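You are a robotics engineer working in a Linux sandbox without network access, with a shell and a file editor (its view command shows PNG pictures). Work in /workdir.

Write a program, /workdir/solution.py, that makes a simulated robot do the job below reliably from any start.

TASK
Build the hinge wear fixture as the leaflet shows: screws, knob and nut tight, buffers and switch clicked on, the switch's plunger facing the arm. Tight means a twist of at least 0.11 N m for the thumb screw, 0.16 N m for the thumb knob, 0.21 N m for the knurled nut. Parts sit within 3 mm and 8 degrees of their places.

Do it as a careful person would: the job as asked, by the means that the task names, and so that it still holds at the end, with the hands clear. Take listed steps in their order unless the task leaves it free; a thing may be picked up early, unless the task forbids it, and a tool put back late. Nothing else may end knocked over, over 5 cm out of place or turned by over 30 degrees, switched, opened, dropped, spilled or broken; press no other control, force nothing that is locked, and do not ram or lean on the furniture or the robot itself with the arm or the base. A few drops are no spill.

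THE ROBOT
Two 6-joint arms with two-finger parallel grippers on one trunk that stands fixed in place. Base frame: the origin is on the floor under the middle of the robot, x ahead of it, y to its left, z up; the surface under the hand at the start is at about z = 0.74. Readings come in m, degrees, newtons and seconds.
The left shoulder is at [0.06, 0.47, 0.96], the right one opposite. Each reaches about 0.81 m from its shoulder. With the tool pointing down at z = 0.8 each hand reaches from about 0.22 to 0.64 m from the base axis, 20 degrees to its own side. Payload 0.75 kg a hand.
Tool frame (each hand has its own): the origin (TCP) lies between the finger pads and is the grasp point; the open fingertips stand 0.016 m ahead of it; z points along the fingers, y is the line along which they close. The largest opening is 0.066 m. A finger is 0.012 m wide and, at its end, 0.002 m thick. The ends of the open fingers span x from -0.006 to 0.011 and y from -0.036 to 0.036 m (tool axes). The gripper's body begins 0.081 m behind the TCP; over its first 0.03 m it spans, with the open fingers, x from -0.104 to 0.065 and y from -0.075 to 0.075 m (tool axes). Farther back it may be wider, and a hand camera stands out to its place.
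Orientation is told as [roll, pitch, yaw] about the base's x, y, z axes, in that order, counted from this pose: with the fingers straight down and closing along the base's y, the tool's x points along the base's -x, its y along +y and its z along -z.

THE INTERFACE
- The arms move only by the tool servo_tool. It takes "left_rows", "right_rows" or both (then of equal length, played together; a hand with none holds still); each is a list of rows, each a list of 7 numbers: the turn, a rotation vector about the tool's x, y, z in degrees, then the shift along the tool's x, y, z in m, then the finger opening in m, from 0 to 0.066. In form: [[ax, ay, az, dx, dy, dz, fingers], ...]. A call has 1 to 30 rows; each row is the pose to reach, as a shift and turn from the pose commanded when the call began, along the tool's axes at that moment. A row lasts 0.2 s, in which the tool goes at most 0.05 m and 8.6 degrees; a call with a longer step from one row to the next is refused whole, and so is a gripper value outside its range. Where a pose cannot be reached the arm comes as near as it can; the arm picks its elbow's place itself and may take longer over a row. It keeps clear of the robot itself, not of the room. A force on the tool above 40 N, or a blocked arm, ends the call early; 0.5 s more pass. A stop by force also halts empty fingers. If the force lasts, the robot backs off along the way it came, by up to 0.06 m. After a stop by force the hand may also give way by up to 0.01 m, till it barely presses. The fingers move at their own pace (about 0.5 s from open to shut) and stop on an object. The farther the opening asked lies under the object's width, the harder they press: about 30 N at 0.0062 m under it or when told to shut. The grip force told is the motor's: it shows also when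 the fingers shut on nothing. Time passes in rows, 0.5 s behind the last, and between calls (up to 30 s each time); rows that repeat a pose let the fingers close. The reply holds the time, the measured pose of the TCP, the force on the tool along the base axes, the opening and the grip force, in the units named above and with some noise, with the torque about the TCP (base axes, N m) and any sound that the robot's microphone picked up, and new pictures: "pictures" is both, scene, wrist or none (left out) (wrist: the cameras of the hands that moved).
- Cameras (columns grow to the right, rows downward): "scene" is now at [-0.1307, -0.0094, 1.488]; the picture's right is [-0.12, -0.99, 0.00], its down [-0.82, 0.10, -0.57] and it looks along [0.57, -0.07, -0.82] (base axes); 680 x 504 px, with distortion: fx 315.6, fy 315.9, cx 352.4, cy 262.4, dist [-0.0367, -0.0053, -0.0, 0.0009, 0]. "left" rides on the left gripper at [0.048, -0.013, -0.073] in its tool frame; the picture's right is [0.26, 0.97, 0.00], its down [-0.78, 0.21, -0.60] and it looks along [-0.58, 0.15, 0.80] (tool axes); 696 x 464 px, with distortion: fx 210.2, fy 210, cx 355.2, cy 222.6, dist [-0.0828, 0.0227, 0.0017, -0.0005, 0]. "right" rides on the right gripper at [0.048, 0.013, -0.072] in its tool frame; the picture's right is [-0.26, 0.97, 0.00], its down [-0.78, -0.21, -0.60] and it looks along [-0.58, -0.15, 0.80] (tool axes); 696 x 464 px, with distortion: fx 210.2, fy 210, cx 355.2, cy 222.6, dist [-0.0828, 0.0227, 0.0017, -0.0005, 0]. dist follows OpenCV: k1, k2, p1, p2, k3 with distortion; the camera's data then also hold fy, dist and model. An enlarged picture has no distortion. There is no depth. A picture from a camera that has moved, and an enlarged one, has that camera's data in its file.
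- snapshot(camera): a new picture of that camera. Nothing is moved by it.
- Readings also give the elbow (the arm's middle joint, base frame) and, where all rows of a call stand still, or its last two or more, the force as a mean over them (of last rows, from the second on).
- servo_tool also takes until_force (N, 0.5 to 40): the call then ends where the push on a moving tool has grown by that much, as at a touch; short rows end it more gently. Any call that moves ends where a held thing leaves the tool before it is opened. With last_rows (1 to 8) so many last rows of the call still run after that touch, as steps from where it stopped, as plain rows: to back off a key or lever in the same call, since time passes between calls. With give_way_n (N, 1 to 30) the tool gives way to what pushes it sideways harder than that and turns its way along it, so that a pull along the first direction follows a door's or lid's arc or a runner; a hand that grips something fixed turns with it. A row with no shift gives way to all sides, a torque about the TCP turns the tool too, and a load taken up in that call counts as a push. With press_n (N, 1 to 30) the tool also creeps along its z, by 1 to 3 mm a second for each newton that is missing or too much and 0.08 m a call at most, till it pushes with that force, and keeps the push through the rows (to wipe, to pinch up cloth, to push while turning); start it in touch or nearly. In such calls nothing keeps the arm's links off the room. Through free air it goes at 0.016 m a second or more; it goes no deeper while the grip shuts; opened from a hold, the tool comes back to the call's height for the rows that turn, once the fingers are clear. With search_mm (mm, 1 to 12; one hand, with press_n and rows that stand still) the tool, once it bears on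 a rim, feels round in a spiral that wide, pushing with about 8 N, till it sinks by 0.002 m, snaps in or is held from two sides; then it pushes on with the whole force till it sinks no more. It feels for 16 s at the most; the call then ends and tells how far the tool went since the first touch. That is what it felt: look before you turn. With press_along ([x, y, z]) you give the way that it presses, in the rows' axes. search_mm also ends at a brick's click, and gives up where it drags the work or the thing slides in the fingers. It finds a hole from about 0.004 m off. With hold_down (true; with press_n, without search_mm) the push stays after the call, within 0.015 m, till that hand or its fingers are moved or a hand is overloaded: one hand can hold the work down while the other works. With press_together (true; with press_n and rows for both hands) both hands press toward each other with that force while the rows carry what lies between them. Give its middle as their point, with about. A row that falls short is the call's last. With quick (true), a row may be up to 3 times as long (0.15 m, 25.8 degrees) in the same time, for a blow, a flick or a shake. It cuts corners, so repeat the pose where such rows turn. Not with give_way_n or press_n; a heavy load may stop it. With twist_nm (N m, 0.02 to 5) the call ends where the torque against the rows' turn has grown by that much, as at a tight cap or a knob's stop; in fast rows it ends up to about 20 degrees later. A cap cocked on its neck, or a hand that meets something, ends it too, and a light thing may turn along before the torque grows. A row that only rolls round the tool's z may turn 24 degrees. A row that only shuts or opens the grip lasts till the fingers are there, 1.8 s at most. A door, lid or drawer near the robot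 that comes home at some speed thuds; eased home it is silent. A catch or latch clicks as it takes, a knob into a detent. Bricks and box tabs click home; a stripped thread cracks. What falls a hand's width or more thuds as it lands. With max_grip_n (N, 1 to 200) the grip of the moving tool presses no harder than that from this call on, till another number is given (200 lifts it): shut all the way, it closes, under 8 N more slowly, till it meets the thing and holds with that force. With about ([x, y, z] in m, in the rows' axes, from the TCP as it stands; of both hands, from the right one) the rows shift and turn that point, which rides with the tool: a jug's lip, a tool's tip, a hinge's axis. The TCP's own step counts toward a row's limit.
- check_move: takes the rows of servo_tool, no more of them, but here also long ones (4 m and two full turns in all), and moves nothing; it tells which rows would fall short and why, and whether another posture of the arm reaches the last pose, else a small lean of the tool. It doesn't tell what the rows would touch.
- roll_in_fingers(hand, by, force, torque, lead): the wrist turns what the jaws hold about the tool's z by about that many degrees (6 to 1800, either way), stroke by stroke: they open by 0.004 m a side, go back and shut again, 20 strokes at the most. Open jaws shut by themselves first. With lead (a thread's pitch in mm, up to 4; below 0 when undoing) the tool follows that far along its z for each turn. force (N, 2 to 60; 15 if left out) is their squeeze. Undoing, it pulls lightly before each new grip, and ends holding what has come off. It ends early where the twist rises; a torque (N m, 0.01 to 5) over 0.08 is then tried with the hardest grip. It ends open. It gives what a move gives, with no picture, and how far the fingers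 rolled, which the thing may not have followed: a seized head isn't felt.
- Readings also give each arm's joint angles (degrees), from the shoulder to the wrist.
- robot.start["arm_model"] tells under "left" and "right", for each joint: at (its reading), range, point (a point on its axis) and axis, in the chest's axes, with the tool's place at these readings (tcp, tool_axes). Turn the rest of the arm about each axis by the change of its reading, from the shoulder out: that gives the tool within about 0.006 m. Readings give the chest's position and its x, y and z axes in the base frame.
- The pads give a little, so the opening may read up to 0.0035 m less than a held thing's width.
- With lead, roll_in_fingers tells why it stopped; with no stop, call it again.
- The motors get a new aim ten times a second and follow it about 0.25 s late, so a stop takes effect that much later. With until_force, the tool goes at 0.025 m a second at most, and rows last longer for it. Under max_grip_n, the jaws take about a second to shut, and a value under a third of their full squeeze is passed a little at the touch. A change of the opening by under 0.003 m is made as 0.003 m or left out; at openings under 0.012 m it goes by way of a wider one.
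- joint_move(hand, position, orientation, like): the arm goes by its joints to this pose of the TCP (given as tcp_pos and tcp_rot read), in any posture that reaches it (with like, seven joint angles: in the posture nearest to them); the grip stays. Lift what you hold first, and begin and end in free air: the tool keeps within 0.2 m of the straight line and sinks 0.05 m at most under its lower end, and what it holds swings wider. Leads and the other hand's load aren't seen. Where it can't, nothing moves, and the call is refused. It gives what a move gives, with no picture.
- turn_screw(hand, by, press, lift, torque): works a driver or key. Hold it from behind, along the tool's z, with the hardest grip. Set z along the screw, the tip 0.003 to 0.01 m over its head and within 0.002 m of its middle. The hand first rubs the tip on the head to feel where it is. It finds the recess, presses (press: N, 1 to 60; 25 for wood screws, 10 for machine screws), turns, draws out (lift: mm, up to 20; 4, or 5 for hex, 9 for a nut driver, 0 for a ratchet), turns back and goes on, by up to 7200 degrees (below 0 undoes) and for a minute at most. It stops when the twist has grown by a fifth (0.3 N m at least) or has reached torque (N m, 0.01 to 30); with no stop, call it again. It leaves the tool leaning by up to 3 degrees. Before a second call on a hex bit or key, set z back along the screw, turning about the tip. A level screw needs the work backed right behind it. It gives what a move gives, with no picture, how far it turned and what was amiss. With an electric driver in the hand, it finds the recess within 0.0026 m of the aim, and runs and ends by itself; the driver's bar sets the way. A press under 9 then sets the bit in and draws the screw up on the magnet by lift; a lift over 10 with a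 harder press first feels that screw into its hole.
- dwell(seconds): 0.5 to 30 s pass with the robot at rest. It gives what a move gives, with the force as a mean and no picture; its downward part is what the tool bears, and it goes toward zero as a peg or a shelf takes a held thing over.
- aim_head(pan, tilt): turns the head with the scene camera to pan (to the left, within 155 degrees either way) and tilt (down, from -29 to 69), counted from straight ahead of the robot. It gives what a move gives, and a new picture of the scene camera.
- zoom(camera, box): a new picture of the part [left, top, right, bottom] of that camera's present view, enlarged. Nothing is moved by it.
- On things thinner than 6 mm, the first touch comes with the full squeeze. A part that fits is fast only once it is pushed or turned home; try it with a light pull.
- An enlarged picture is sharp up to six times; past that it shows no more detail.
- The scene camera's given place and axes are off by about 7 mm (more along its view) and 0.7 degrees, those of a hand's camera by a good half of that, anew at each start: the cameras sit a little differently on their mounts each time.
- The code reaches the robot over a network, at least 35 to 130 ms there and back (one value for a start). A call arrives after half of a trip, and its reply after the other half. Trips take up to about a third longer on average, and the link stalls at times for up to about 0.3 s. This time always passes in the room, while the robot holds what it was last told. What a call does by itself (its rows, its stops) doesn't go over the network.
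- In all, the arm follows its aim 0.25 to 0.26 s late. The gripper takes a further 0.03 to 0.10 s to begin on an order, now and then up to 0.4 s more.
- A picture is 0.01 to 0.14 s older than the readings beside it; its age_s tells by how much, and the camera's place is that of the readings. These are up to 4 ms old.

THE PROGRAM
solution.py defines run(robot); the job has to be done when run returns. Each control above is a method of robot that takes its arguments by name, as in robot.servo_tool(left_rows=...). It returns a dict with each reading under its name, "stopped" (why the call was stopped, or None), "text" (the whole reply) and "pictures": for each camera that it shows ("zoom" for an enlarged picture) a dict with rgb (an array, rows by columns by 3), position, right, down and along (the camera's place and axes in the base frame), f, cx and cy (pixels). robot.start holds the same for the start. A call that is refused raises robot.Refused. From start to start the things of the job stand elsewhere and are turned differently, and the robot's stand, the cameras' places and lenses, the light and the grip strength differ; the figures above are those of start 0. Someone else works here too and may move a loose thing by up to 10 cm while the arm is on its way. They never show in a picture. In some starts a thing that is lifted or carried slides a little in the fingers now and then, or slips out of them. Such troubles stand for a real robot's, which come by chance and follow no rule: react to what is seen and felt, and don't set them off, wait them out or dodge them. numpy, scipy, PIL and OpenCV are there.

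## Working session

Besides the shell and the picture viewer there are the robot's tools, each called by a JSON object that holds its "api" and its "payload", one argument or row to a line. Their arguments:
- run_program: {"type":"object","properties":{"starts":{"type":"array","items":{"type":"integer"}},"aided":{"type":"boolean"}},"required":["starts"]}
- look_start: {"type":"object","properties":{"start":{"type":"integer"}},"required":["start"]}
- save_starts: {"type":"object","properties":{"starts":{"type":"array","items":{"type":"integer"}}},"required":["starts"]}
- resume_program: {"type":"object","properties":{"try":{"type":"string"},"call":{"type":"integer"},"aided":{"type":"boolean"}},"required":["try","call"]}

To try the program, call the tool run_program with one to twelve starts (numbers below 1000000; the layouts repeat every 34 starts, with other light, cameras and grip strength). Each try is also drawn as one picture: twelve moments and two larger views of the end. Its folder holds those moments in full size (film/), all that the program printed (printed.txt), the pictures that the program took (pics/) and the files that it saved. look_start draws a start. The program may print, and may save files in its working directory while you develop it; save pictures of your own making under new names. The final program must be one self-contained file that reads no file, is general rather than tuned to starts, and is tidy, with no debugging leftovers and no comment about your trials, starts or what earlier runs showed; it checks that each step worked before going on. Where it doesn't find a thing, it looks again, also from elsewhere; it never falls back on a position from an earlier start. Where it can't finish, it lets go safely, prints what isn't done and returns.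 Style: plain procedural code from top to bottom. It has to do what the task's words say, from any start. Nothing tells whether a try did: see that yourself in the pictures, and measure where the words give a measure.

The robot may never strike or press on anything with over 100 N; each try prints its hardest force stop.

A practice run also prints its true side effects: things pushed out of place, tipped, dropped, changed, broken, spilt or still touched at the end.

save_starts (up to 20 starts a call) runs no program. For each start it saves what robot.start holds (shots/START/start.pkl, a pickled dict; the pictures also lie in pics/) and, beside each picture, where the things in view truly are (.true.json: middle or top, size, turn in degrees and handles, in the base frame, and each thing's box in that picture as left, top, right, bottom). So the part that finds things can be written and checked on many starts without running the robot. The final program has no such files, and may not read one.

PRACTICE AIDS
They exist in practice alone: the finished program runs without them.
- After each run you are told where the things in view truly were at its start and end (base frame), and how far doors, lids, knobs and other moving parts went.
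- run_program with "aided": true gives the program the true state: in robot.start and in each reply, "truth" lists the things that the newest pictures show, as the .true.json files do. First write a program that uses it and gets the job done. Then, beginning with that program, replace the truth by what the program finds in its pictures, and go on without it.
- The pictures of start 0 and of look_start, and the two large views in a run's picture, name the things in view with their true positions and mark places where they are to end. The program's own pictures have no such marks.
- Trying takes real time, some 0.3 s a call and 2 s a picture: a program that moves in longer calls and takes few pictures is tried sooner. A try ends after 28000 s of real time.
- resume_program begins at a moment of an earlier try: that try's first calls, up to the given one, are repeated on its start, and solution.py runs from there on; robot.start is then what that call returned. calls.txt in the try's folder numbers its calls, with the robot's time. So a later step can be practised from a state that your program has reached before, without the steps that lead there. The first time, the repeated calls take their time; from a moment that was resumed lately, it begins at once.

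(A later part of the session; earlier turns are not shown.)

```bash
cd /workdir/src; cat p1_geom.py p2_shapes.py p3_fit.py
```

```text
"""Builds the hinge wear fixture.

Lengths are in mm and angles in degrees. Poses are 4 x 4 matrices in the base frame, with z counted
from the table top. Things are found by fitting the outlines of their shapes to the pictures.
"""
from contextlib import suppress
from itertools import product
from types import SimpleNamespace as Record

import cv2
import numpy as np
from scipy.spatial import ConvexHull
from scipy.spatial.transform import Rotation

TABLE_HEIGHT = 740.0
HANDS = ("left", "right")
state = Record()


class Trouble(Exception):
    """A step did not work."""


class Blocked(Trouble):
    """An arm has met something."""


# ---------------------------------------------------------------------------------------- poses

def shift(x=0.0, y=0.0, z=0.0):
    x, y, z = np.broadcast_arrays(x, y, z)
    T = np.tile(np.eye(4), x.shape + (1, 1))
    T[..., 0, 3], T[..., 1, 3], T[..., 2, 3] = x, y, z
    return T


def turn(axis, angle):
    angle = np.radians(angle)
    i, j = {"x": (1, 2), "y": (2, 0), "z": (0, 1)}[axis]
    T = np.tile(np.eye(4), np.shape(angle) + (1, 1))
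    T[..., i, i] = T[..., j, j] = np.cos(angle)
    T[..., j, i], T[..., i, j] = np.sin(angle), -np.sin(angle)
    return T


def pose(R, position):
    T = shift(*position)
    T[:3, :3] = R
    return T


inverse = np.linalg.inv
length = np.linalg.norm


def moved(T, points):
    return np.asarray(points, float) @ T[:3, :3].T + T[:3, 3]


def from_twist(x):
    """The pose of a rotation vector and a shift."""
    return pose(Rotation.from_rotvec(x[:3], degrees=True).as_matrix(), x[3:])


def to_twist(T):
    return np.concatenate([Rotation.from_matrix(T[..., :3, :3]).as_rotvec(degrees=True), T[..., :3, 3]], -1)


def angle_between(a, b):
    return np.degrees(np.arctan2(length(np.cross(a, b), axis=-1), np.sum(a * b, -1)))


def lean(T):
    return angle_between(T[..., :3, 2], np.array([0, 0, 1.0]))


def heading(v):
    return np.degrees(np.arctan2(v[..., 1], v[..., 0]))


def wrapped(angle):
    return (angle + 180) % 360 - 180


def aligning(a, b):
    """The smallest rotation that takes the direction a to b."""
    axis = np.cross(a, b)
    return from_twist(np.r_[axis / max(length(axis), 1e-9) * angle_between(a, b), 0, 0, 0])


# --------------------------------------------------------------------------------------- shapes

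def solid(points, seen=True, opaque=True):
    """A convex piece of a shape."""
    points = np.asarray(points, float)
    hull = ConvexHull(points)
    faces = hull.equations
    edges = [(corners[k - 1], corners[k - 2], f, others[k])
             for f, (corners, others) in enumerate(zip(hull.simplices, hull.neighbors)) for k in range(3)
             if others[k] > f and faces[f, :3] @ faces[others[k], :3] < 1 - 1e-9]
    return Record(points=points, middle=points.mean(0), faces=faces, edges=np.array(edges), seen=seen,
                  opaque=opaque, planes=np.unique(faces.round(6), axis=0))


def mark(points, facing=1):
    """A closed line on a face that looks up or down, such as the rim of a hole."""
    return Record(points=points, middle=points.mean(0), planes=None, facing=facing, seen=True, opaque=False)


def box(x0, x1, y0, y1, z0, z1, bevel=0):
    if bevel:
        c = bevel
        return (box(x0, x1, y0 + c, y1 - c, z0 + c, z1 - c) + box(x0 + c, x1 - c, y0, y1, z0 + c, z1 - c)
                + box(x0 + c, x1 - c, y0 + c, y1 - c, z0, z1))
    return [(x, y, z) for x in (x0, x1) for y in (y0, y1) for z in (z0, z1)]


def circle(r, z, x=0, y=0):
    a = np.arange(32) * np.pi / 16
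    return np.c_[x + r * np.cos(a), y + r * np.sin(a), np.full(32, z)]


def cylinder(r, z0, z1, bevel=0, x=0, y=0):
    rings = [(r - bevel, z0), (r, z0 + bevel), (r, z1 - bevel), (r - bevel, z1)] if bevel else [(r, z0), (r, z1)]
    return np.vstack([circle(a, z, x, y) for a, z in rings])


def corners(shape):
    return np.vstack([piece.points for piece in shape])


def ring_shape(r, low, high, bore, hub=0):
    """A ring, perhaps on a narrower hub that goes down to z = 0."""
    shape = [solid(cylinder(r, low, high)), mark(circle(r, high)), mark(circle(bore, high)), mark(circle(r, low), -1)]
    if hub:
        return shape + [solid(cylinder(hub, 0.3, low + 0.5)), mark(circle(hub, 0.3), -1), mark(circle(bore, 0.3), -1)]
    return shape + [mark(circle(bore, low), -1)]


def rectangle(x0, x1, y, z):
    return mark(np.array([(x0, -y, z), (x1, -y, z), (x1, y, z), (x0, y, z)], float))


def finger_shape(opening):
    shape = []
    for side in (1, -1):
        g = opening / 2
        neck = [(-16.2, g + 3.9, -25), (16.3, g + 3.9, -25), (-16.2, g + 14, -25), (16.3, g + 20, -25)]
        shape.append(solid(np.array(box(-1.9, 8.1, g, g + 1.65, 15.7, 15.7) + neck) * [1, side, 1]))
    return shape


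def filled(low, high, step):
    """Points that fill the space between two rectangles, each given as x0, x1, y0, y1, z."""
    def spread(a, b, size):
        return np.linspace(a, b, int(abs(size) / step) + 2)
    return np.array([(x, y, z) for x0, x1, y0, y1, z in spread(low, high, high[4] - low[4])
                     for x in spread(x0, x1, x1 - x0) for y in spread(y0, y1, y1 - y0)])


def grip_at(point, width, flaw=0, spins=(0,)):
    """A place to grip a thing: the pads' middle, the width there, what it costs, the turns about the thing's z."""
    return Record(point=np.array(point, float), width=width, flaw=flaw, spins=spins)


def make_thing(name, colours, shape, grips=(), is_round=False, even=False):
    """A thing of the job. The first colour is that of its first piece, the last one that of the others.

    An even thing has two like ends.
    """
    solids = [piece for piece in shape if piece.planes is not None]
    bounds = [(piece.points.min(0), piece.points.max(0)) for piece in solids]
    cloud = np.vstack([filled([a[0], b[0], a[1], b[1], a[2]], [a[0], b[0], a[1], b[1], b[2]], 12) for a, b in bounds])
    return Record(name=name, colours=colours.split(), shape=shape, solids=solids, grips=grips,
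                  width=grips[0].width if grips else 0, round=is_round, even=even, stands="screw" not in name,
                  cloud=cloud, middle=(cloud.min(0) + cloud.max(0)) / 2, height=cloud[:, 2].max(),
                  T=None, base=None, guesses=[], sought_at=[])


def round_grips(width, heights):
    return [grip_at((0, 0, z), width, 5 * k) for k, z in enumerate(heights)]


def make_ring(name, colour, r, height, grip_heights, bore=4.55, hub=0, hub_height=0):
    shape = ring_shape(r, hub_height + 0.3, height - 0.3, bore, hub)
    ring = make_thing(name, colour, shape, round_grips(2 * r, grip_heights), True, even=not hub)
    ring.height = height
    return ring


def make_things():
    fixture = [solid(box(-155, 155, -75, 75, 1.7, 16.2, 2.8)),
               solid(box(-140.8, -53.2, -30.8, 30.8, 16, 42.5), opaque=False),
               solid(box(-140, -54, -30, 30, 16, 39.4), seen=False),
               solid(box(-3.3, 43.3, 37.7, 66.3, 16, 54.9)),
               solid(box(73.2, 97, -24.5, 24.5, 16, 61.6))]
    bracket = [solid(box(-62, 18, -27, 27, 0, 5, 0.5)), solid(cylinder(4, 4.5, 85, 1)), rectangle(-61.5, 17.5, 26.5, 5)]
    for side in (1, -1):
        fixture += [solid(box(73.2, 97, 19.8 * side, 25 * side, 61.6, 69)),
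                    solid(cylinder(7.85, 15, 55.2, 0.8, 128.1, 50 * side)),
                    solid(cylinder(3.85, 54, 67, 1, 128.1, 50 * side)), mark(circle(3, 39.5, -123, 20 * side))]
        bracket.append(mark(circle(3.8, 5, -48, 20 * side)))
    rack = [solid(box(-25, 195, -25, 75, 0, 8)), solid(cylinder(10.7, 7.5, 21, 0, 0, 50)), mark(circle(7.3, 21, 0, 50))]
    for x in (0, 60):
        rack.append(solid(box(x - 5.4, x + 5.4, -17.6, 17.6, 7.5, 16)))
    for x in (120, 170):
        rack += [solid(cylinder(5, 7.5, 25, 0, x)), mark(circle(3.4, 25, x))]
    door_arm = [solid(box(-20, 190, -17, 17, 0, 10)), solid(cylinder(4, 9.5, 65, 1, 160)), mark(circle(7.4, 10)),
                rectangle(-20, 190, 17, 10)]
    screw = [solid(cylinder(10, 12.9, 28, 1.45)), solid(cylinder(2.8, 0, 13.5, 1.2)), solid(cylinder(5.5, 12, 13.5)),
             mark(circle(8.5, 28)), mark(circle(5.5, 12), -1)]
    switch = [solid(box(-20, 20, -11, 11, 0, 27, 1.2)),
              solid(moved(shift(z=18) @ turn("x", 90), cylinder(5, 10, 21, 0.8)))]
    buffer = [solid(np.vstack([cylinder(11, 0, 18.7), circle(8.05, 21.7)])), mark(circle(8.05, 21.7)),
              mark(circle(4, 0), -1)]
    switch_grips = [grip_at((0, 2, 19), 40, 0, (90, 270))] + [grip_at((x, 0, 23), 22, 2, (0, 180)) for x in (-14.5, 14.5)]
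    things = [make_thing("fixture", "navy grey", fixture), make_thing("rack", "wood", rack),
              make_thing("bracket", "brass grey", bracket, [grip_at((0, 0, 55), 8, 0, range(0, 360, 15))]),
              make_thing("door arm", "grey grey", door_arm, [grip_at((90, 0, 8), 34, 0, [180])]),
              make_thing("switch", "green grey", switch, switch_grips),
              make_ring("black disc", "black", 28, 12, [9], 4.8), make_ring("silver disc", "grey", 23, 12, [9], 4.8),
              make_ring("gold disc", "gold/brass", 18, 12, [9], 4.8),
              make_ring("knob", "blue", 16.2, 16, (12, 7), 4.3, 9, 5.6),
              make_ring("nut", "black", 14.2, 16, (12, 7), 4.3, 8, 5.6),
              make_ring("bearing", "yellow/gold", 14, 14, [9.5]), make_ring("sleeve", "red", 9, 20, [10])]
    for which in ("first", "second"):
        things += [make_thing(which + " screw", "purple grey", screw, round_grips(19, (22, 17)), True),
                   make_thing(which + " buffer", "orange", buffer, round_grips(22, [11]), True)]
    things += [make_ring("thrust washer", "copper", 13, 4, (3, 7)), make_ring("top washer", "grey", 11, 4, (3, 7)),
               make_ring("bush", "grey", 12, 18.6, (17, 10), hub=7, hub_height=10.7)]
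    return {thing.name: thing for thing in things}
# --------------------------------------------------------------------------- fitting to pictures

WIDE = (32, 24, 24, 16, 16, 12, 12, 8, 8, 6, 4, 2, 1.2, 1)


def make_view(rgb, T, f, centre):
    """A pinhole picture taken from the pose T."""
    soft = cv2.GaussianBlur(rgb.astype(np.float32), (0, 0), 0.8)
    r, g, b = cv2.split(soft)
    return Record(rgb=rgb, soft=soft, T=T, f=f, centre=np.array(centre, float), blockers=[],
                  layers=np.dstack([(r + g + b) / 3, r - b, 1.2 * g - 0.6 * (r + b)]))


def told_pose(picture):
    u, _, vt = np.linalg.svd(np.stack([picture["right"], picture["down"], picture["along"]], 1))
    return pose(u @ vt, np.array(picture["position"]) * 1000 - [0, 0, TABLE_HEIGHT])


def project(view, points):
    local = moved(inverse(view.T), points)
    return local[..., :2] / np.maximum(local[..., 2:], 1) * view.f + view.centre


def hidden(shape, eye, points, margin):
    """Which points the shape, grown by the margin, hides from the eye."""
    result = np.zeros(len(points), bool)
    for piece in shape:
        if piece.opaque:
            normals, offsets = piece.planes[:, :3], piece.planes[:, 3] - margin
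            a, b = normals @ eye + offsets, points @ normals.T + offsets
            crossing = a / np.where(a == b, 1e-9, a - b)
            enter = np.where(a > 0, np.where(b < 0, crossing, 2), 0).max(1)
            result |= enter < np.where((a <= 0) & (b > 0), crossing, 1).min(1)
    return result


def outline(shape, eye, step):
    """Points on the shape's visible outline, and the outline's outward normals as seen from the eye."""
    found = []
    for k, piece in enumerate(shape): #D
    #F for piece in shape:
        sight = eye - piece.middle
        if piece.planes is not None and piece.seen:
            front = piece.faces[:, :3] @ eye + piece.faces[:, 3] > 0
            first, second = piece.edges[front[piece.edges[:, 2]] != front[piece.edges[:, 3]], :2].T
        elif piece.planes is None and sight[2] * piece.facing > 0.2 * length(sight):
            first = np.arange(len(piece.points))
            second = np.roll(first, 1)
        else:
            continue
        a, b = piece.points[first], piece.points[second]
        normals = np.cross(a - eye, b - eye)
        spans = length(normals, axis=1) / length(a - eye, axis=1) / length(b - eye, axis=1)
        normals *= np.sign(normals @ sight)[:, None]
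        ends = np.cumsum(spans)
        places = np.arange(step / 2, ends[-1] if len(ends) else 0, step)
        i = np.searchsorted(ends, places)
        found.append(np.c_[b[i] + (a[i] - b[i]) * ((ends[i] - places) / spans[i])[:, None], normals[i]])
        found[-1] = np.c_[found[-1], np.full(len(i), k), second[i], first[i], (ends[i] - places) / spans[i]] #D
    found = np.vstack(found)
    found = found[~hidden(shape, eye, found[:, :3], -0.2)]
    state.raw = found #D
    return found[:, :3], found[:, 3:6]


def edge_profiles(view, shape, T, reach):
    """The picture's contrast across the shape's outline, up to reach pixels to either side."""
    M = inverse(view.T) @ T
    points, normals = outline(shape, inverse(M)[:3, 3], (3 if view.f < 800 else 5) / view.f)
    points = moved(T, points)
    pixels = project(view, points)
    keep = np.all((pixels > 3) & (pixels < np.array(view.rgb.shape[1::-1]) - 4), axis=1)
    for other, where, margin in view.blockers:
        back = inverse(where)
        keep[keep] = ~hidden(other, moved(back, view.T[:3, 3]), moved(back, points[keep]), margin)
    if keep.sum() < 8:
        return None
    state.raw = state.raw[keep] #D
    points, pixels, normals = points[keep], pixels[keep], (normals[keep] @ M[:3, :3].T)[:, :2]
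    normals /= length(normals, axis=1)[:, None]
    across = pixels[:, None] + normals[:, None] * np.arange(-reach - 1, reach + 2)[:, None]
    values = sum(cv2.remap(view.layers, (across + k * normals[:, None, ::-1] * [-1, 1]).astype(np.float32), None,
                           cv2.INTER_LINEAR, borderMode=cv2.BORDER_REPLICATE) for k in (-1.5, 0, 1.5)) / 3
    contrast = length(values[:, 2:] - values[:, :-2], axis=2) / (values[:, :, 0].mean(1)[:, None] + 40)
    local = moved(inverse(view.T), points)
    slopes = np.c_[normals, -(normals * local[:, :2]).sum(1) / local[:, 2]] * view.f / local[:, 2:]
    slopes = slopes @ view.T[:3, :3].T
    return Record(points=points, pixels=pixels, normals=normals, contrast=contrast, slopes=slopes)


def freedom(centre, turns, shifts, frame=np.eye(4)):
    """The likely errors of a pose: turns about the centre and shifts, along the frame's axes."""
    axes = frame[:3, :3].T
    turns, shifts = axes * np.reshape(turns, (-1, 1)), axes * np.reshape(shifts, (-1, 1))
    return np.vstack([np.c_[turns, np.cross(centre, np.radians(turns))], np.c_[0 * shifts, shifts]])


def fit(view, shape, T, errors, search=0, widths=(6, 3, 1.5, 1)):
    """Moves the shape from the pose T, within its likely errors, onto the picture's edges."""
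    def jacobian(edges):
        motions = np.cross(np.radians(errors[None, :, :3]), edges.points[:, None]) + errors[None, :, 3:]
        return np.einsum("nk,njk->nj", edges.slopes, motions)

    def stepped(T, dx):
        x = dx @ errors
        centre = T[:3, 3]
        return shift(*centre + x[3:] + np.cross(np.radians(x[:3]), centre)) @ from_twist(np.r_[x[:3], -0 * centre]) \
            @ shift(*-centre) @ T

    missed = Record(T=T, support=0.0, strength=0.0, count=0)
    x, unit = np.zeros(len(errors)), np.eye(len(errors))
    if search:
        edges = edge_profiles(view, shape, T, search)
        if edges is None:
            return missed
        votes = cv2.GaussianBlur(cv2.dilate(np.minimum(edges.contrast, 0.25), np.ones((1, 3))), (7, 1), 1.5)
        steps = np.linspace(-0.7 * search, 0.7 * search, min(2 * search, 41))
        steps = np.stack(np.meshgrid(steps, steps), -1).reshape(-1, 2)
        cells = np.clip(np.rint(steps @ edges.normals.T).astype(int) + search, 0, 2 * search)
        best = steps[votes[np.arange(len(votes)), cells].sum(1).argmax()]
        J = jacobian(edges)
        x = np.linalg.solve(J.T @ J / 50 + unit, J.T @ (edges.normals @ best) / 50)
        T = stepped(T, x)
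    for width in widths:
        reach = int(3 * width + 2)
        edges = edge_profiles(view, shape, T, reach)
        if edges is None:
            return missed
        a, b, c = edges.contrast[:, :-2], edges.contrast[:, 1:-1], edges.contrast[:, 2:]
        peak = (b > a) & (b >= c) & (b > 0.04)
        offsets = np.arange(1 - reach, reach) + 0.5 * peak * (a - c) / np.minimum(a - 2 * b + c, -1e-9)
        J, dx = jacobian(edges), 0 * x
        for _ in range(4):
            pull = peak * np.minimum(b, 0.3) * np.exp(-0.5 * ((offsets - (J @ dx)[:, None]) / width) ** 2)
            weights = pull.sum(1) / (pull.sum(1) + 0.05)
            misses = (pull * offsets).sum(1) / (pull.sum(1) + 1e-9)
            weighted = J.T * weights / (4 * width ** 2)
            dx = np.linalg.solve(weighted @ J + unit, weighted @ misses - x)
        x, T = x + dx, stepped(T, dx)
    return Record(T=T, support=np.mean(weights > 0.5), strength=weights.mean(), count=len(weights), strain=length(x),
                  edges=edges, weights=weights, J=J, r=misses - J @ dx, raw=state.raw, #D
                  spread=errors.T @ inverse(weighted @ J + unit) @ errors)


def best_fit(fits):
    return max(fits, key=lambda found: found.support)
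```

```bash
cd /workdir/src; cat p4_arm.py p5_calib.py
```

```text
# ----------------------------------------------------------------------------------------- arms

SHOULDER = {"left": np.array([60, 470, 220.0]), "right": np.array([60, -470, 220.0])}
JOINT_SIGNS = {"left": np.array([-1, 1, 1, -1, 1, -1]), "right": np.ones(6)}
JOINT_AXES = "zyyzyz"
LINKS = [shift(), shift(60, 0, 300), shift(0, 0, 300), shift(), shift(), shift(0, 0, 199.4)]
UPPER_ARM, FOREARM, HAND_LENGTH = np.hypot(60, 300), 300.0, 199.4
TOOL_DOWN = turn("y", 180)
FULL_OPENING = 66.0
JOINT_GIVE = np.array([0.7, 0.19, 0.175, 1.5, 0.2, 6.6])  # degrees for each N m


def link_poses(hand, q):
    """The poses behind each of the six joints, and the tool's."""
    T, poses = shift(*SHOULDER[hand]), []
    for j in range(6):
        poses.append(T @ turn(JOINT_AXES[j], q[..., j]))
        T = poses[-1] @ LINKS[j]
    return poses + [T]


def forward(hand, q):
    return link_poses(hand, q)[6]


def backward(hand, T):
    """The joint angles for tool poses; NaN where they are out of reach."""
    wrist = T[..., :3, 3] - HAND_LENGTH * T[..., :3, 2] - SHOULDER[hand]
    radius = length(wrist[..., :2], axis=-1)
    bend = (radius ** 2 + wrist[..., 2] ** 2 - UPPER_ARM ** 2 - FOREARM ** 2) / (2 * UPPER_ARM * FOREARM)
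    bend = np.arccos(np.where(abs(bend) < 1, bend, np.nan))
    upper = np.arctan2(radius, wrist[..., 2]) - np.arctan2(FOREARM * np.sin(bend), UPPER_ARM + FOREARM * np.cos(bend))
    offset = np.degrees(np.arctan2(60, 300))
    q1, q2, q3 = heading(wrist), np.degrees(upper) - offset, np.degrees(bend) + offset
    R = turn("y", -q2 - q3) @ turn("z", -q1) @ T
    q5 = np.degrees(np.arccos(np.clip(R[..., 2, 2], -1, 1)))
    return np.stack([q1, q2, q3, heading(R[..., :2, 2]), q5, heading(R[..., 2, :2] * [-1, 1])], -1)


def jacobian(hand, q):
    """The tool's turn and shift for one degree of each joint."""
    poses = link_poses(hand, q)
    axes = np.array([T[:3, "xyz".index(axis)] for T, axis in zip(poses, JOINT_AXES)])
    levers = poses[6][:3, 3] - np.array([T[:3, 3] for T in poses[:6]])
    return np.vstack([axes.T, np.radians(np.cross(axes, levers)).T])


def weight_torques(q):
    """What the arm's own weight loads its joints with, in N m."""
    upper, fore = np.radians(q[..., 1]), np.radians(q[..., 1] + q[..., 2])
    roll, pitch = np.radians(q[..., 3]), np.radians(q[..., 4])
    hand = 0.7 * (np.sin(fore) * np.cos(pitch) + np.cos(fore) * np.sin(pitch) * np.cos(roll))
    elbow = hand + 3.8 * np.sin(fore)
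    shoulder = elbow + 20.6 * (0.06 * np.cos(upper) + 0.3 * np.sin(upper))
    wrist = 0.7 * (np.cos(fore) * np.sin(pitch) + np.sin(fore) * np.cos(pitch) * np.cos(roll))
    return np.stack([0 * upper, shoulder, elbow, -0.7 * np.sin(fore) * np.sin(pitch) * np.sin(roll), wrist,
                     0 * upper], -1)


def read_joints(hand, reply):
    """The joint angles, refined by the finer readings of the tool's and the elbow's place."""
    q = np.array(reply[hand + "_joint angles"])[[0, 1, 3, 4, 5, 6]] * JOINT_SIGNS[hand]
    poses, J = link_poses(hand, q), jacobian(hand, q)
    tool, elbow = (np.array(reply[hand + key]) * 1000 - [0, 0, TABLE_HEIGHT] for key in ("_tcp_pos", "_elbow"))
    R = Rotation.from_euler("xyz", reply[hand + "_tcp_rot"], degrees=True).as_matrix() @ TOOL_DOWN[:3, :3]
    swing = np.radians(np.cross(J[:3].T, poses[2][:3, 3] - SHOULDER[hand])).T * [1, 1, 0, 0, 0, 0]
    A = np.vstack([J[3:] / 0.1, swing / 0.1, J[:3] / 0.04, np.eye(6) / 0.04])
    b = np.r_[(tool - poses[6][:3, 3]) / 0.1, (elbow - poses[2][:3, 3]) / 0.1,
              Rotation.from_matrix(R @ poses[6][:3, :3].T).as_rotvec(degrees=True) / 0.04, np.zeros(6)]
    return q + np.linalg.lstsq(A, b, rcond=None)[0]


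def take_readings(reply):
    state.reply = reply
    state.clicked |= any(sound in reply["text"] for sound in ("snap", "click"))
    for hand, arm in state.arms.items():
        arm.q = read_joints(hand, reply)
        arm.gap = reply[hand + "_finger_gap"] * 1000
    return reply


def joint_errors(errors, q):
    return errors[6:12] + errors[12:18] * weight_torques(q)


def base_error(hand, errors):
    return shift(*SHOULDER[hand]) @ from_twist(errors[:6]) @ shift(*-SHOULDER[hand])


def true_tool(hand, q=None, errors=None):
    """Where the tool really is at the given, else the present, joint readings."""
    arm = state.arms[hand]
    q, errors = arm.q if q is None else q, arm.errors if errors is None else errors
    return base_error(hand, errors) @ forward(hand, q + joint_errors(errors, q))


def joints_for(hand, T):
    """The joint readings at which the tool really is at the poses T."""
    errors = state.arms[hand].errors
    q = backward(hand, inverse(base_error(hand, errors)) @ T)
    return q - joint_errors(errors, q - errors[6:12])


def droop(q):
    """How far the joints come to rest beyond their command, friction aside."""
    return np.array([0, 0.15, 0.115, 0.7, 0.6, 0]) * weight_torques(q)


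def friction(q):
    """How far the joints trail their command by friction."""
    return np.array([0.08, 0.3, 0.15, 0.14, 0.16, 0.17]) + np.array([0, 0.07, 0.075, 0, 0, 0]) * abs(weight_torques(q))


def bend(hand, q, force):
    """How far the joints' commands have to lie beyond their place for the tool to push with the force."""
    return JOINT_GIVE * (np.degrees(force) / 1000 @ jacobian(hand, q)[3:])


def send(commands, openings=None, **options):
    """Plays lists of joint commands, one row each, for one or both hands. Only a twist may stop them."""
    for first in range(0, len(next(iter(commands.values()))), 30):
        rows = {}
        for hand, path in commands.items():
            arm, path = state.arms[hand], np.array(path[first:first + 30])
            steps = to_twist(inverse(forward(hand, arm.command)) @ forward(hand, path)) / [1, 1, 1, 1000, 1000, 1000]
            gaps = openings[first:first + 30] if openings else [arm.opening] * len(path)
            rows[hand + "_rows"] = [step + [gap / 1000] for step, gap in zip(steps.tolist(), gaps)]
        reply = take_readings(state.robot.servo_tool(**rows, **options))
        for hand, path in commands.items():
            state.arms[hand].command = path[first:first + 30][-1]
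            state.arms[hand].opening = rows[hand + "_rows"][-1][6] * 1000
        log("send", {h: (state.arms[h].command, state.arms[h].q) for h in commands}, options, reply) #D
        if reply["stopped"] or "out of reach" in reply["text"]:
            for hand in commands:
                anchor(hand)
            if reply["stopped"] and "torque grew" not in reply["stopped"]:
                raise (Trouble if "left the tool" in reply["stopped"] else Blocked)(reply["stopped"])
            break
    return reply


def spaced(hand, commands, speed):
    """Rows from the present command through the given ones, at that share of the top speed."""
    rows, last = [], state.arms[hand].command
    for q in commands:
        line = np.linspace(last, q, 9)
        T = forward(hand, line)
        steps = to_twist(inverse(T[:-1]) @ T[1:])
        size = 8 * max(length(steps[:, :3], axis=1).max() / 8.2, length(steps[:, 3:], axis=1).max() / 47)
        rows += list(np.linspace(last, q, int(size / speed) + 2)[1:])
        last = q
    return rows


def aimed(start, goals):
    """Joint commands that bring the joints from start through the goals in spite of droop and friction."""
    goals = np.array(goals)
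    ways = np.clip(np.diff(np.vstack([start, goals]), axis=0) / 0.12, -1, 1)
    return goals - droop(goals) + ways * friction(goals)


def travel(hand, goals, speed=0.8):
    """Moves through joint readings."""
    rows = spaced(hand, aimed(state.arms[hand].q, goals), speed)
    send({hand: rows + rows[-1:]})


def relax(hand):
    """Stops pushing."""
    travel(hand, [state.arms[hand].q], 0.3)


def anchor(hand):
    """Commands the present pose anew, so that the command is known again."""
    arm = state.arms[hand]
    arm.command = arm.q - droop(arm.q)
    T = forward(hand, arm.command)
    angles = Rotation.from_matrix((T @ TOOL_DOWN)[:3, :3]).as_euler("xyz", degrees=True)
    take_readings(state.robot.joint_move(hand=hand, position=((T[:3, 3] + [0, 0, TABLE_HEIGHT]) / 1000).tolist(),
                                         orientation=angles.tolist(), like=list(state.reply[hand + "_joint angles"])))


def set_opening(hand, opening):
    arm = state.arms[hand]
    arm.opening = min(opening, FULL_OPENING)
    send({hand: [arm.command] * 3})


def parking(hand):
    return backward(hand, shift(300, 500 if hand == "left" else -500, 310) @ TOOL_DOWN)


# -------------------------------------------------------------------------------- hand cameras

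def camera_pose(hand, q=None, errors=None):
    arm = state.arms[hand]
    errors = arm.errors if errors is None else errors
    return true_tool(hand, q, errors) @ from_twist(errors[18:]) @ arm.mount


def zoomed(camera, bounds, T=None):
    picture = state.robot.zoom(camera=camera, box=[float(x) for x in bounds])["pictures"]["zoom"]
    log("zoom", camera, picture) #D
    return make_view(picture["rgb"], told_pose(picture) if T is None else T, picture["f"],
                     (picture["cx"], picture["cy"]))


def hand_view(hand, points, border):
    """An enlarged picture from the hand's camera around the points, with the fingers marked as in the way."""
    arm = state.arms[hand]
    lens, size = arm.lens, np.array(arm.lens.rgb.shape[1::-1])
    lens.T = camera_pose(hand)
    pixels = project(lens, points)
    low, high = np.clip(pixels.min(0) - border, 0, size), np.clip(pixels.max(0) + border, 0, size)
    half = size / 2 * np.clip(np.max((high - low) / size), 1 / 5, 1)
    middle = np.clip((low + high) / 2, half, size - half)
    view = zoomed(hand, np.r_[middle - half, middle + half], lens.T)
    view.blockers.append((finger_shape(arm.gap) + finger_roots(arm.gap), true_tool(hand), 1.5))
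    return view


def finger_roots(opening):
    g = opening / 2
    return [solid(np.array(box(-16, 18, g + 3, g + 21, -25, -25) + box(-27, 27, g, g + 30, -81, -48)) * [1, side, 1])
            for side in (1, -1)]


def start_up(robot):
    state.robot, state.arms, state.things, state.clicked = robot, {}, make_things(), False
    state.fixture, state.scene_error = state.things["fixture"], np.eye(4)
    state.chance, state.setbacks, state.room = np.random.default_rng(0), 0, None
    for hand in HANDS:
        q, picture = read_joints(hand, robot.start), robot.start["pictures"][hand]
        state.arms[hand] = Record(errors=np.zeros(24), opening=FULL_OPENING, held=None,
                                  mount=inverse(forward(hand, q)) @ told_pose(picture),
                                  lens=make_view(picture["rgb"], None, picture["f"], (picture["cx"], picture["cy"])))
    take_readings(robot.start)
    for hand in HANDS:
        anchor(hand)
        travel(hand, [parking(hand)])


# ---------------------------------------------------------------------------------- calibration

# The likely errors of an arm: its base, its joint readings, their growth with load, its camera's mount.
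ARM_ERRORS = np.r_[0.4, 0.4, 0.3, 5, 5, 6, 0.01, 0.8, 0.8, 1.5, 1.5, 4,
                   0.001, 0.05, 0.08, 0.2, 0.2, 0.001, 0.5, 0.5, 0.5, 3, 3, 3]


def tool_poses(bearing, tilt, spin):
    """Tool orientations whose fingers lean by tilt from straight down toward the bearing."""
    return turn("z", bearing) @ turn("y", 180 - np.asarray(tilt)) @ turn("z", spin)


def grid(*values):
    return [v.ravel() for v in np.meshgrid(*values, indexing="ij")]


def comfortable(q):
    """Whether joint angles keep away from the limits and from the stretched postures."""
    with np.errstate(invalid="ignore"):
        return np.all((q > [-110, -50, 27, -100, 14, -162]) & (q < [110, 67.5, 150, 100, 118, 162]), axis=-1)


def sighting(view, found, T, slack):
    """A fit of a thing whose pose is T, with the weights of its errors in the camera's frame."""
    to_camera = inverse(view.T)
    R, p = to_camera[:3, :3], to_camera[:3, 3]
    change = np.block([[R, np.zeros((3, 3))], [np.radians(np.cross(p, R.T).T), R]])
    noise = change @ found.spread @ change.T + np.diag(np.repeat(slack, 3) ** 2)
    return Record(seen=to_camera @ found.T, weights=inverse(np.linalg.cholesky(noise)))


def solve_calibration():
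    """Finds the errors of both arms and the fixture's pose that explain all sightings best."""
    def unpack(x):
        errors = dict(zip(HANDS, x[:48].reshape(2, 24) * ARM_ERRORS))
        return errors, state.first_guess @ from_twist(np.array([0, 0, 3, 20, 20, 0]) * x[[48, 48, 48, 49, 50, 48]])

    def residuals(x):
        errors, fixture = unpack(x)
        result = [x]
        for hand, arm in state.arms.items():
            mount = from_twist(errors[hand][18:]) @ arm.mount
            result.append(arm.fingers.weights @ to_twist(arm.fingers.seen @ mount))
            if arm.sightings:
                cameras = camera_pose(hand, np.array([s.q for s in arm.sightings]), errors[hand])
                misses = to_twist(np.array([s.seen for s in arm.sightings]) @ inverse(fixture) @ cameras)
                misses = np.einsum("nij,nj->ni", np.array([s.weights for s in arm.sightings]), misses)
                result.append(misses.ravel())
        return np.concatenate(result)

    x = state.calibration
    for repeat in range(3):
        r = residuals(x)
        J = np.array([residuals(x + 1e-4 * step) - r for step in np.eye(len(x))]).T / 1e-4
        sizes = np.mean(r[len(x):].reshape(-1, 6) ** 2, 1) if repeat else np.zeros((len(r) - len(x)) // 6)
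        trust = np.r_[np.ones(len(x)), np.repeat(1 + sizes / 4, 6) ** -0.5]
        x = x - np.linalg.lstsq(J * trust[:, None], r * trust, rcond=None)[0]
    state.calibration = x
    state.calres = residuals(x) #D
    errors, state.fixture.T = unpack(x)
    for hand, arm in state.arms.items():
        arm.errors = errors[hand]


def sight_fingers(hand):
    set_opening(hand, 30)
    T, shape = true_tool(hand), finger_shape(state.arms[hand].gap)
    view = hand_view(hand, moved(T, corners(shape)), 10)
    view.blockers = []
    found = fit(view, shape, T, freedom(T[:3, 3], 0.5, 3), search=40, widths=(8, 4, 2, 1, 1))
    show("fingers", view, found) #D
    state.arms[hand].fingers = sighting(view, found, T, (0.1, 0.5))


def calibration_postures(hand, count):
    """Postures as unlike each other as can be, from which the hand's camera sees the fixture."""
    target = moved(state.fixture.T, [0, 0, 30])
    side, tilt, spin, distance = grid((-50, -25, 0, 25, 50), (0, 15, 30, 45, 60), range(-135, 136, 45), (230, 300, 400))
    T = tool_poses(heading(target - SHOULDER[hand]) + side, tilt, spin)
    sight = state.arms[hand].mount[:3, 3] + distance[:, None] * [-0.17, 0, 0.985]
    T[:, :3, 3] = target - np.einsum("nij,nj->ni", T[:, :3, :3], sight)
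    q = joints_for(hand, T)
    body = np.array([T @ [x, y, -100, 1] for x in (-104, 65) for y in (-75, 75)])
    free = (T[:, 2, 3] > 150) & (body[..., 2].min(0) > 150) & (body[..., 0].max(0) < target[0] + 60)
    q = q[comfortable(q) & free & (abs(q[:, 3]) < 60) & (T[:, 1, 3] * np.sign(SHOULDER[hand][1]) > -80)]
    scaled = q * [2, 2, 1.5, 1, 1.5, 0.6]
    chosen = [np.argmin(length(scaled - scaled.mean(0), axis=1))]
    while len(chosen) < count:
        chosen.append(np.argmax(length(scaled[:, None] - scaled[chosen], axis=2).min(1)))
    return [q[chosen[0]]] + sorted(q[chosen[1:]], key=lambda angles: angles[5])


def calibrate():
    """Learns the errors of both arms from pictures of the fixture."""
    fixture = state.fixture
    state.first_guess, state.calibration = fixture.T, np.zeros(51)
    for hand, arm in state.arms.items():
        arm.sightings = []
        sight_fingers(hand)
        arm.opening = FULL_OPENING
    solve_calibration()
    for hand, arm in state.arms.items():
        for q in calibration_postures(hand, 10):
            travel(hand, [q])
            view = hand_view(hand, moved(fixture.T, corners(fixture.shape)), 25)
            errors = np.vstack([freedom(view.T[:3, 3], 3, 10), freedom(fixture.T[:3, 3], 1, 3)])
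            found = Record(support=0)
            for roll, search in ((0, 0), (0, 70), (5, 0), (-5, 0), (5, 70), (-5, 70)):
                if found.support < 0.8:
                    start = view.T @ turn("z", roll) @ inverse(view.T) @ fixture.T
                    found = best_fit([found, fit(view, fixture.shape, start, errors, search, WIDE)])
            show("calibration", view, found) #D
            if found.support > 0.7 and found.count > 100:
                arm.sightings.append(sighting(view, found, fixture.T, (0.06, 0.25)))
                arm.sightings[-1].q = arm.q
                solve_calibration()
        travel(hand, [parking(hand)])
        if len(arm.sightings) < 4:
            raise Trouble(f"the {hand} hand's camera does not make out the fixture")
```

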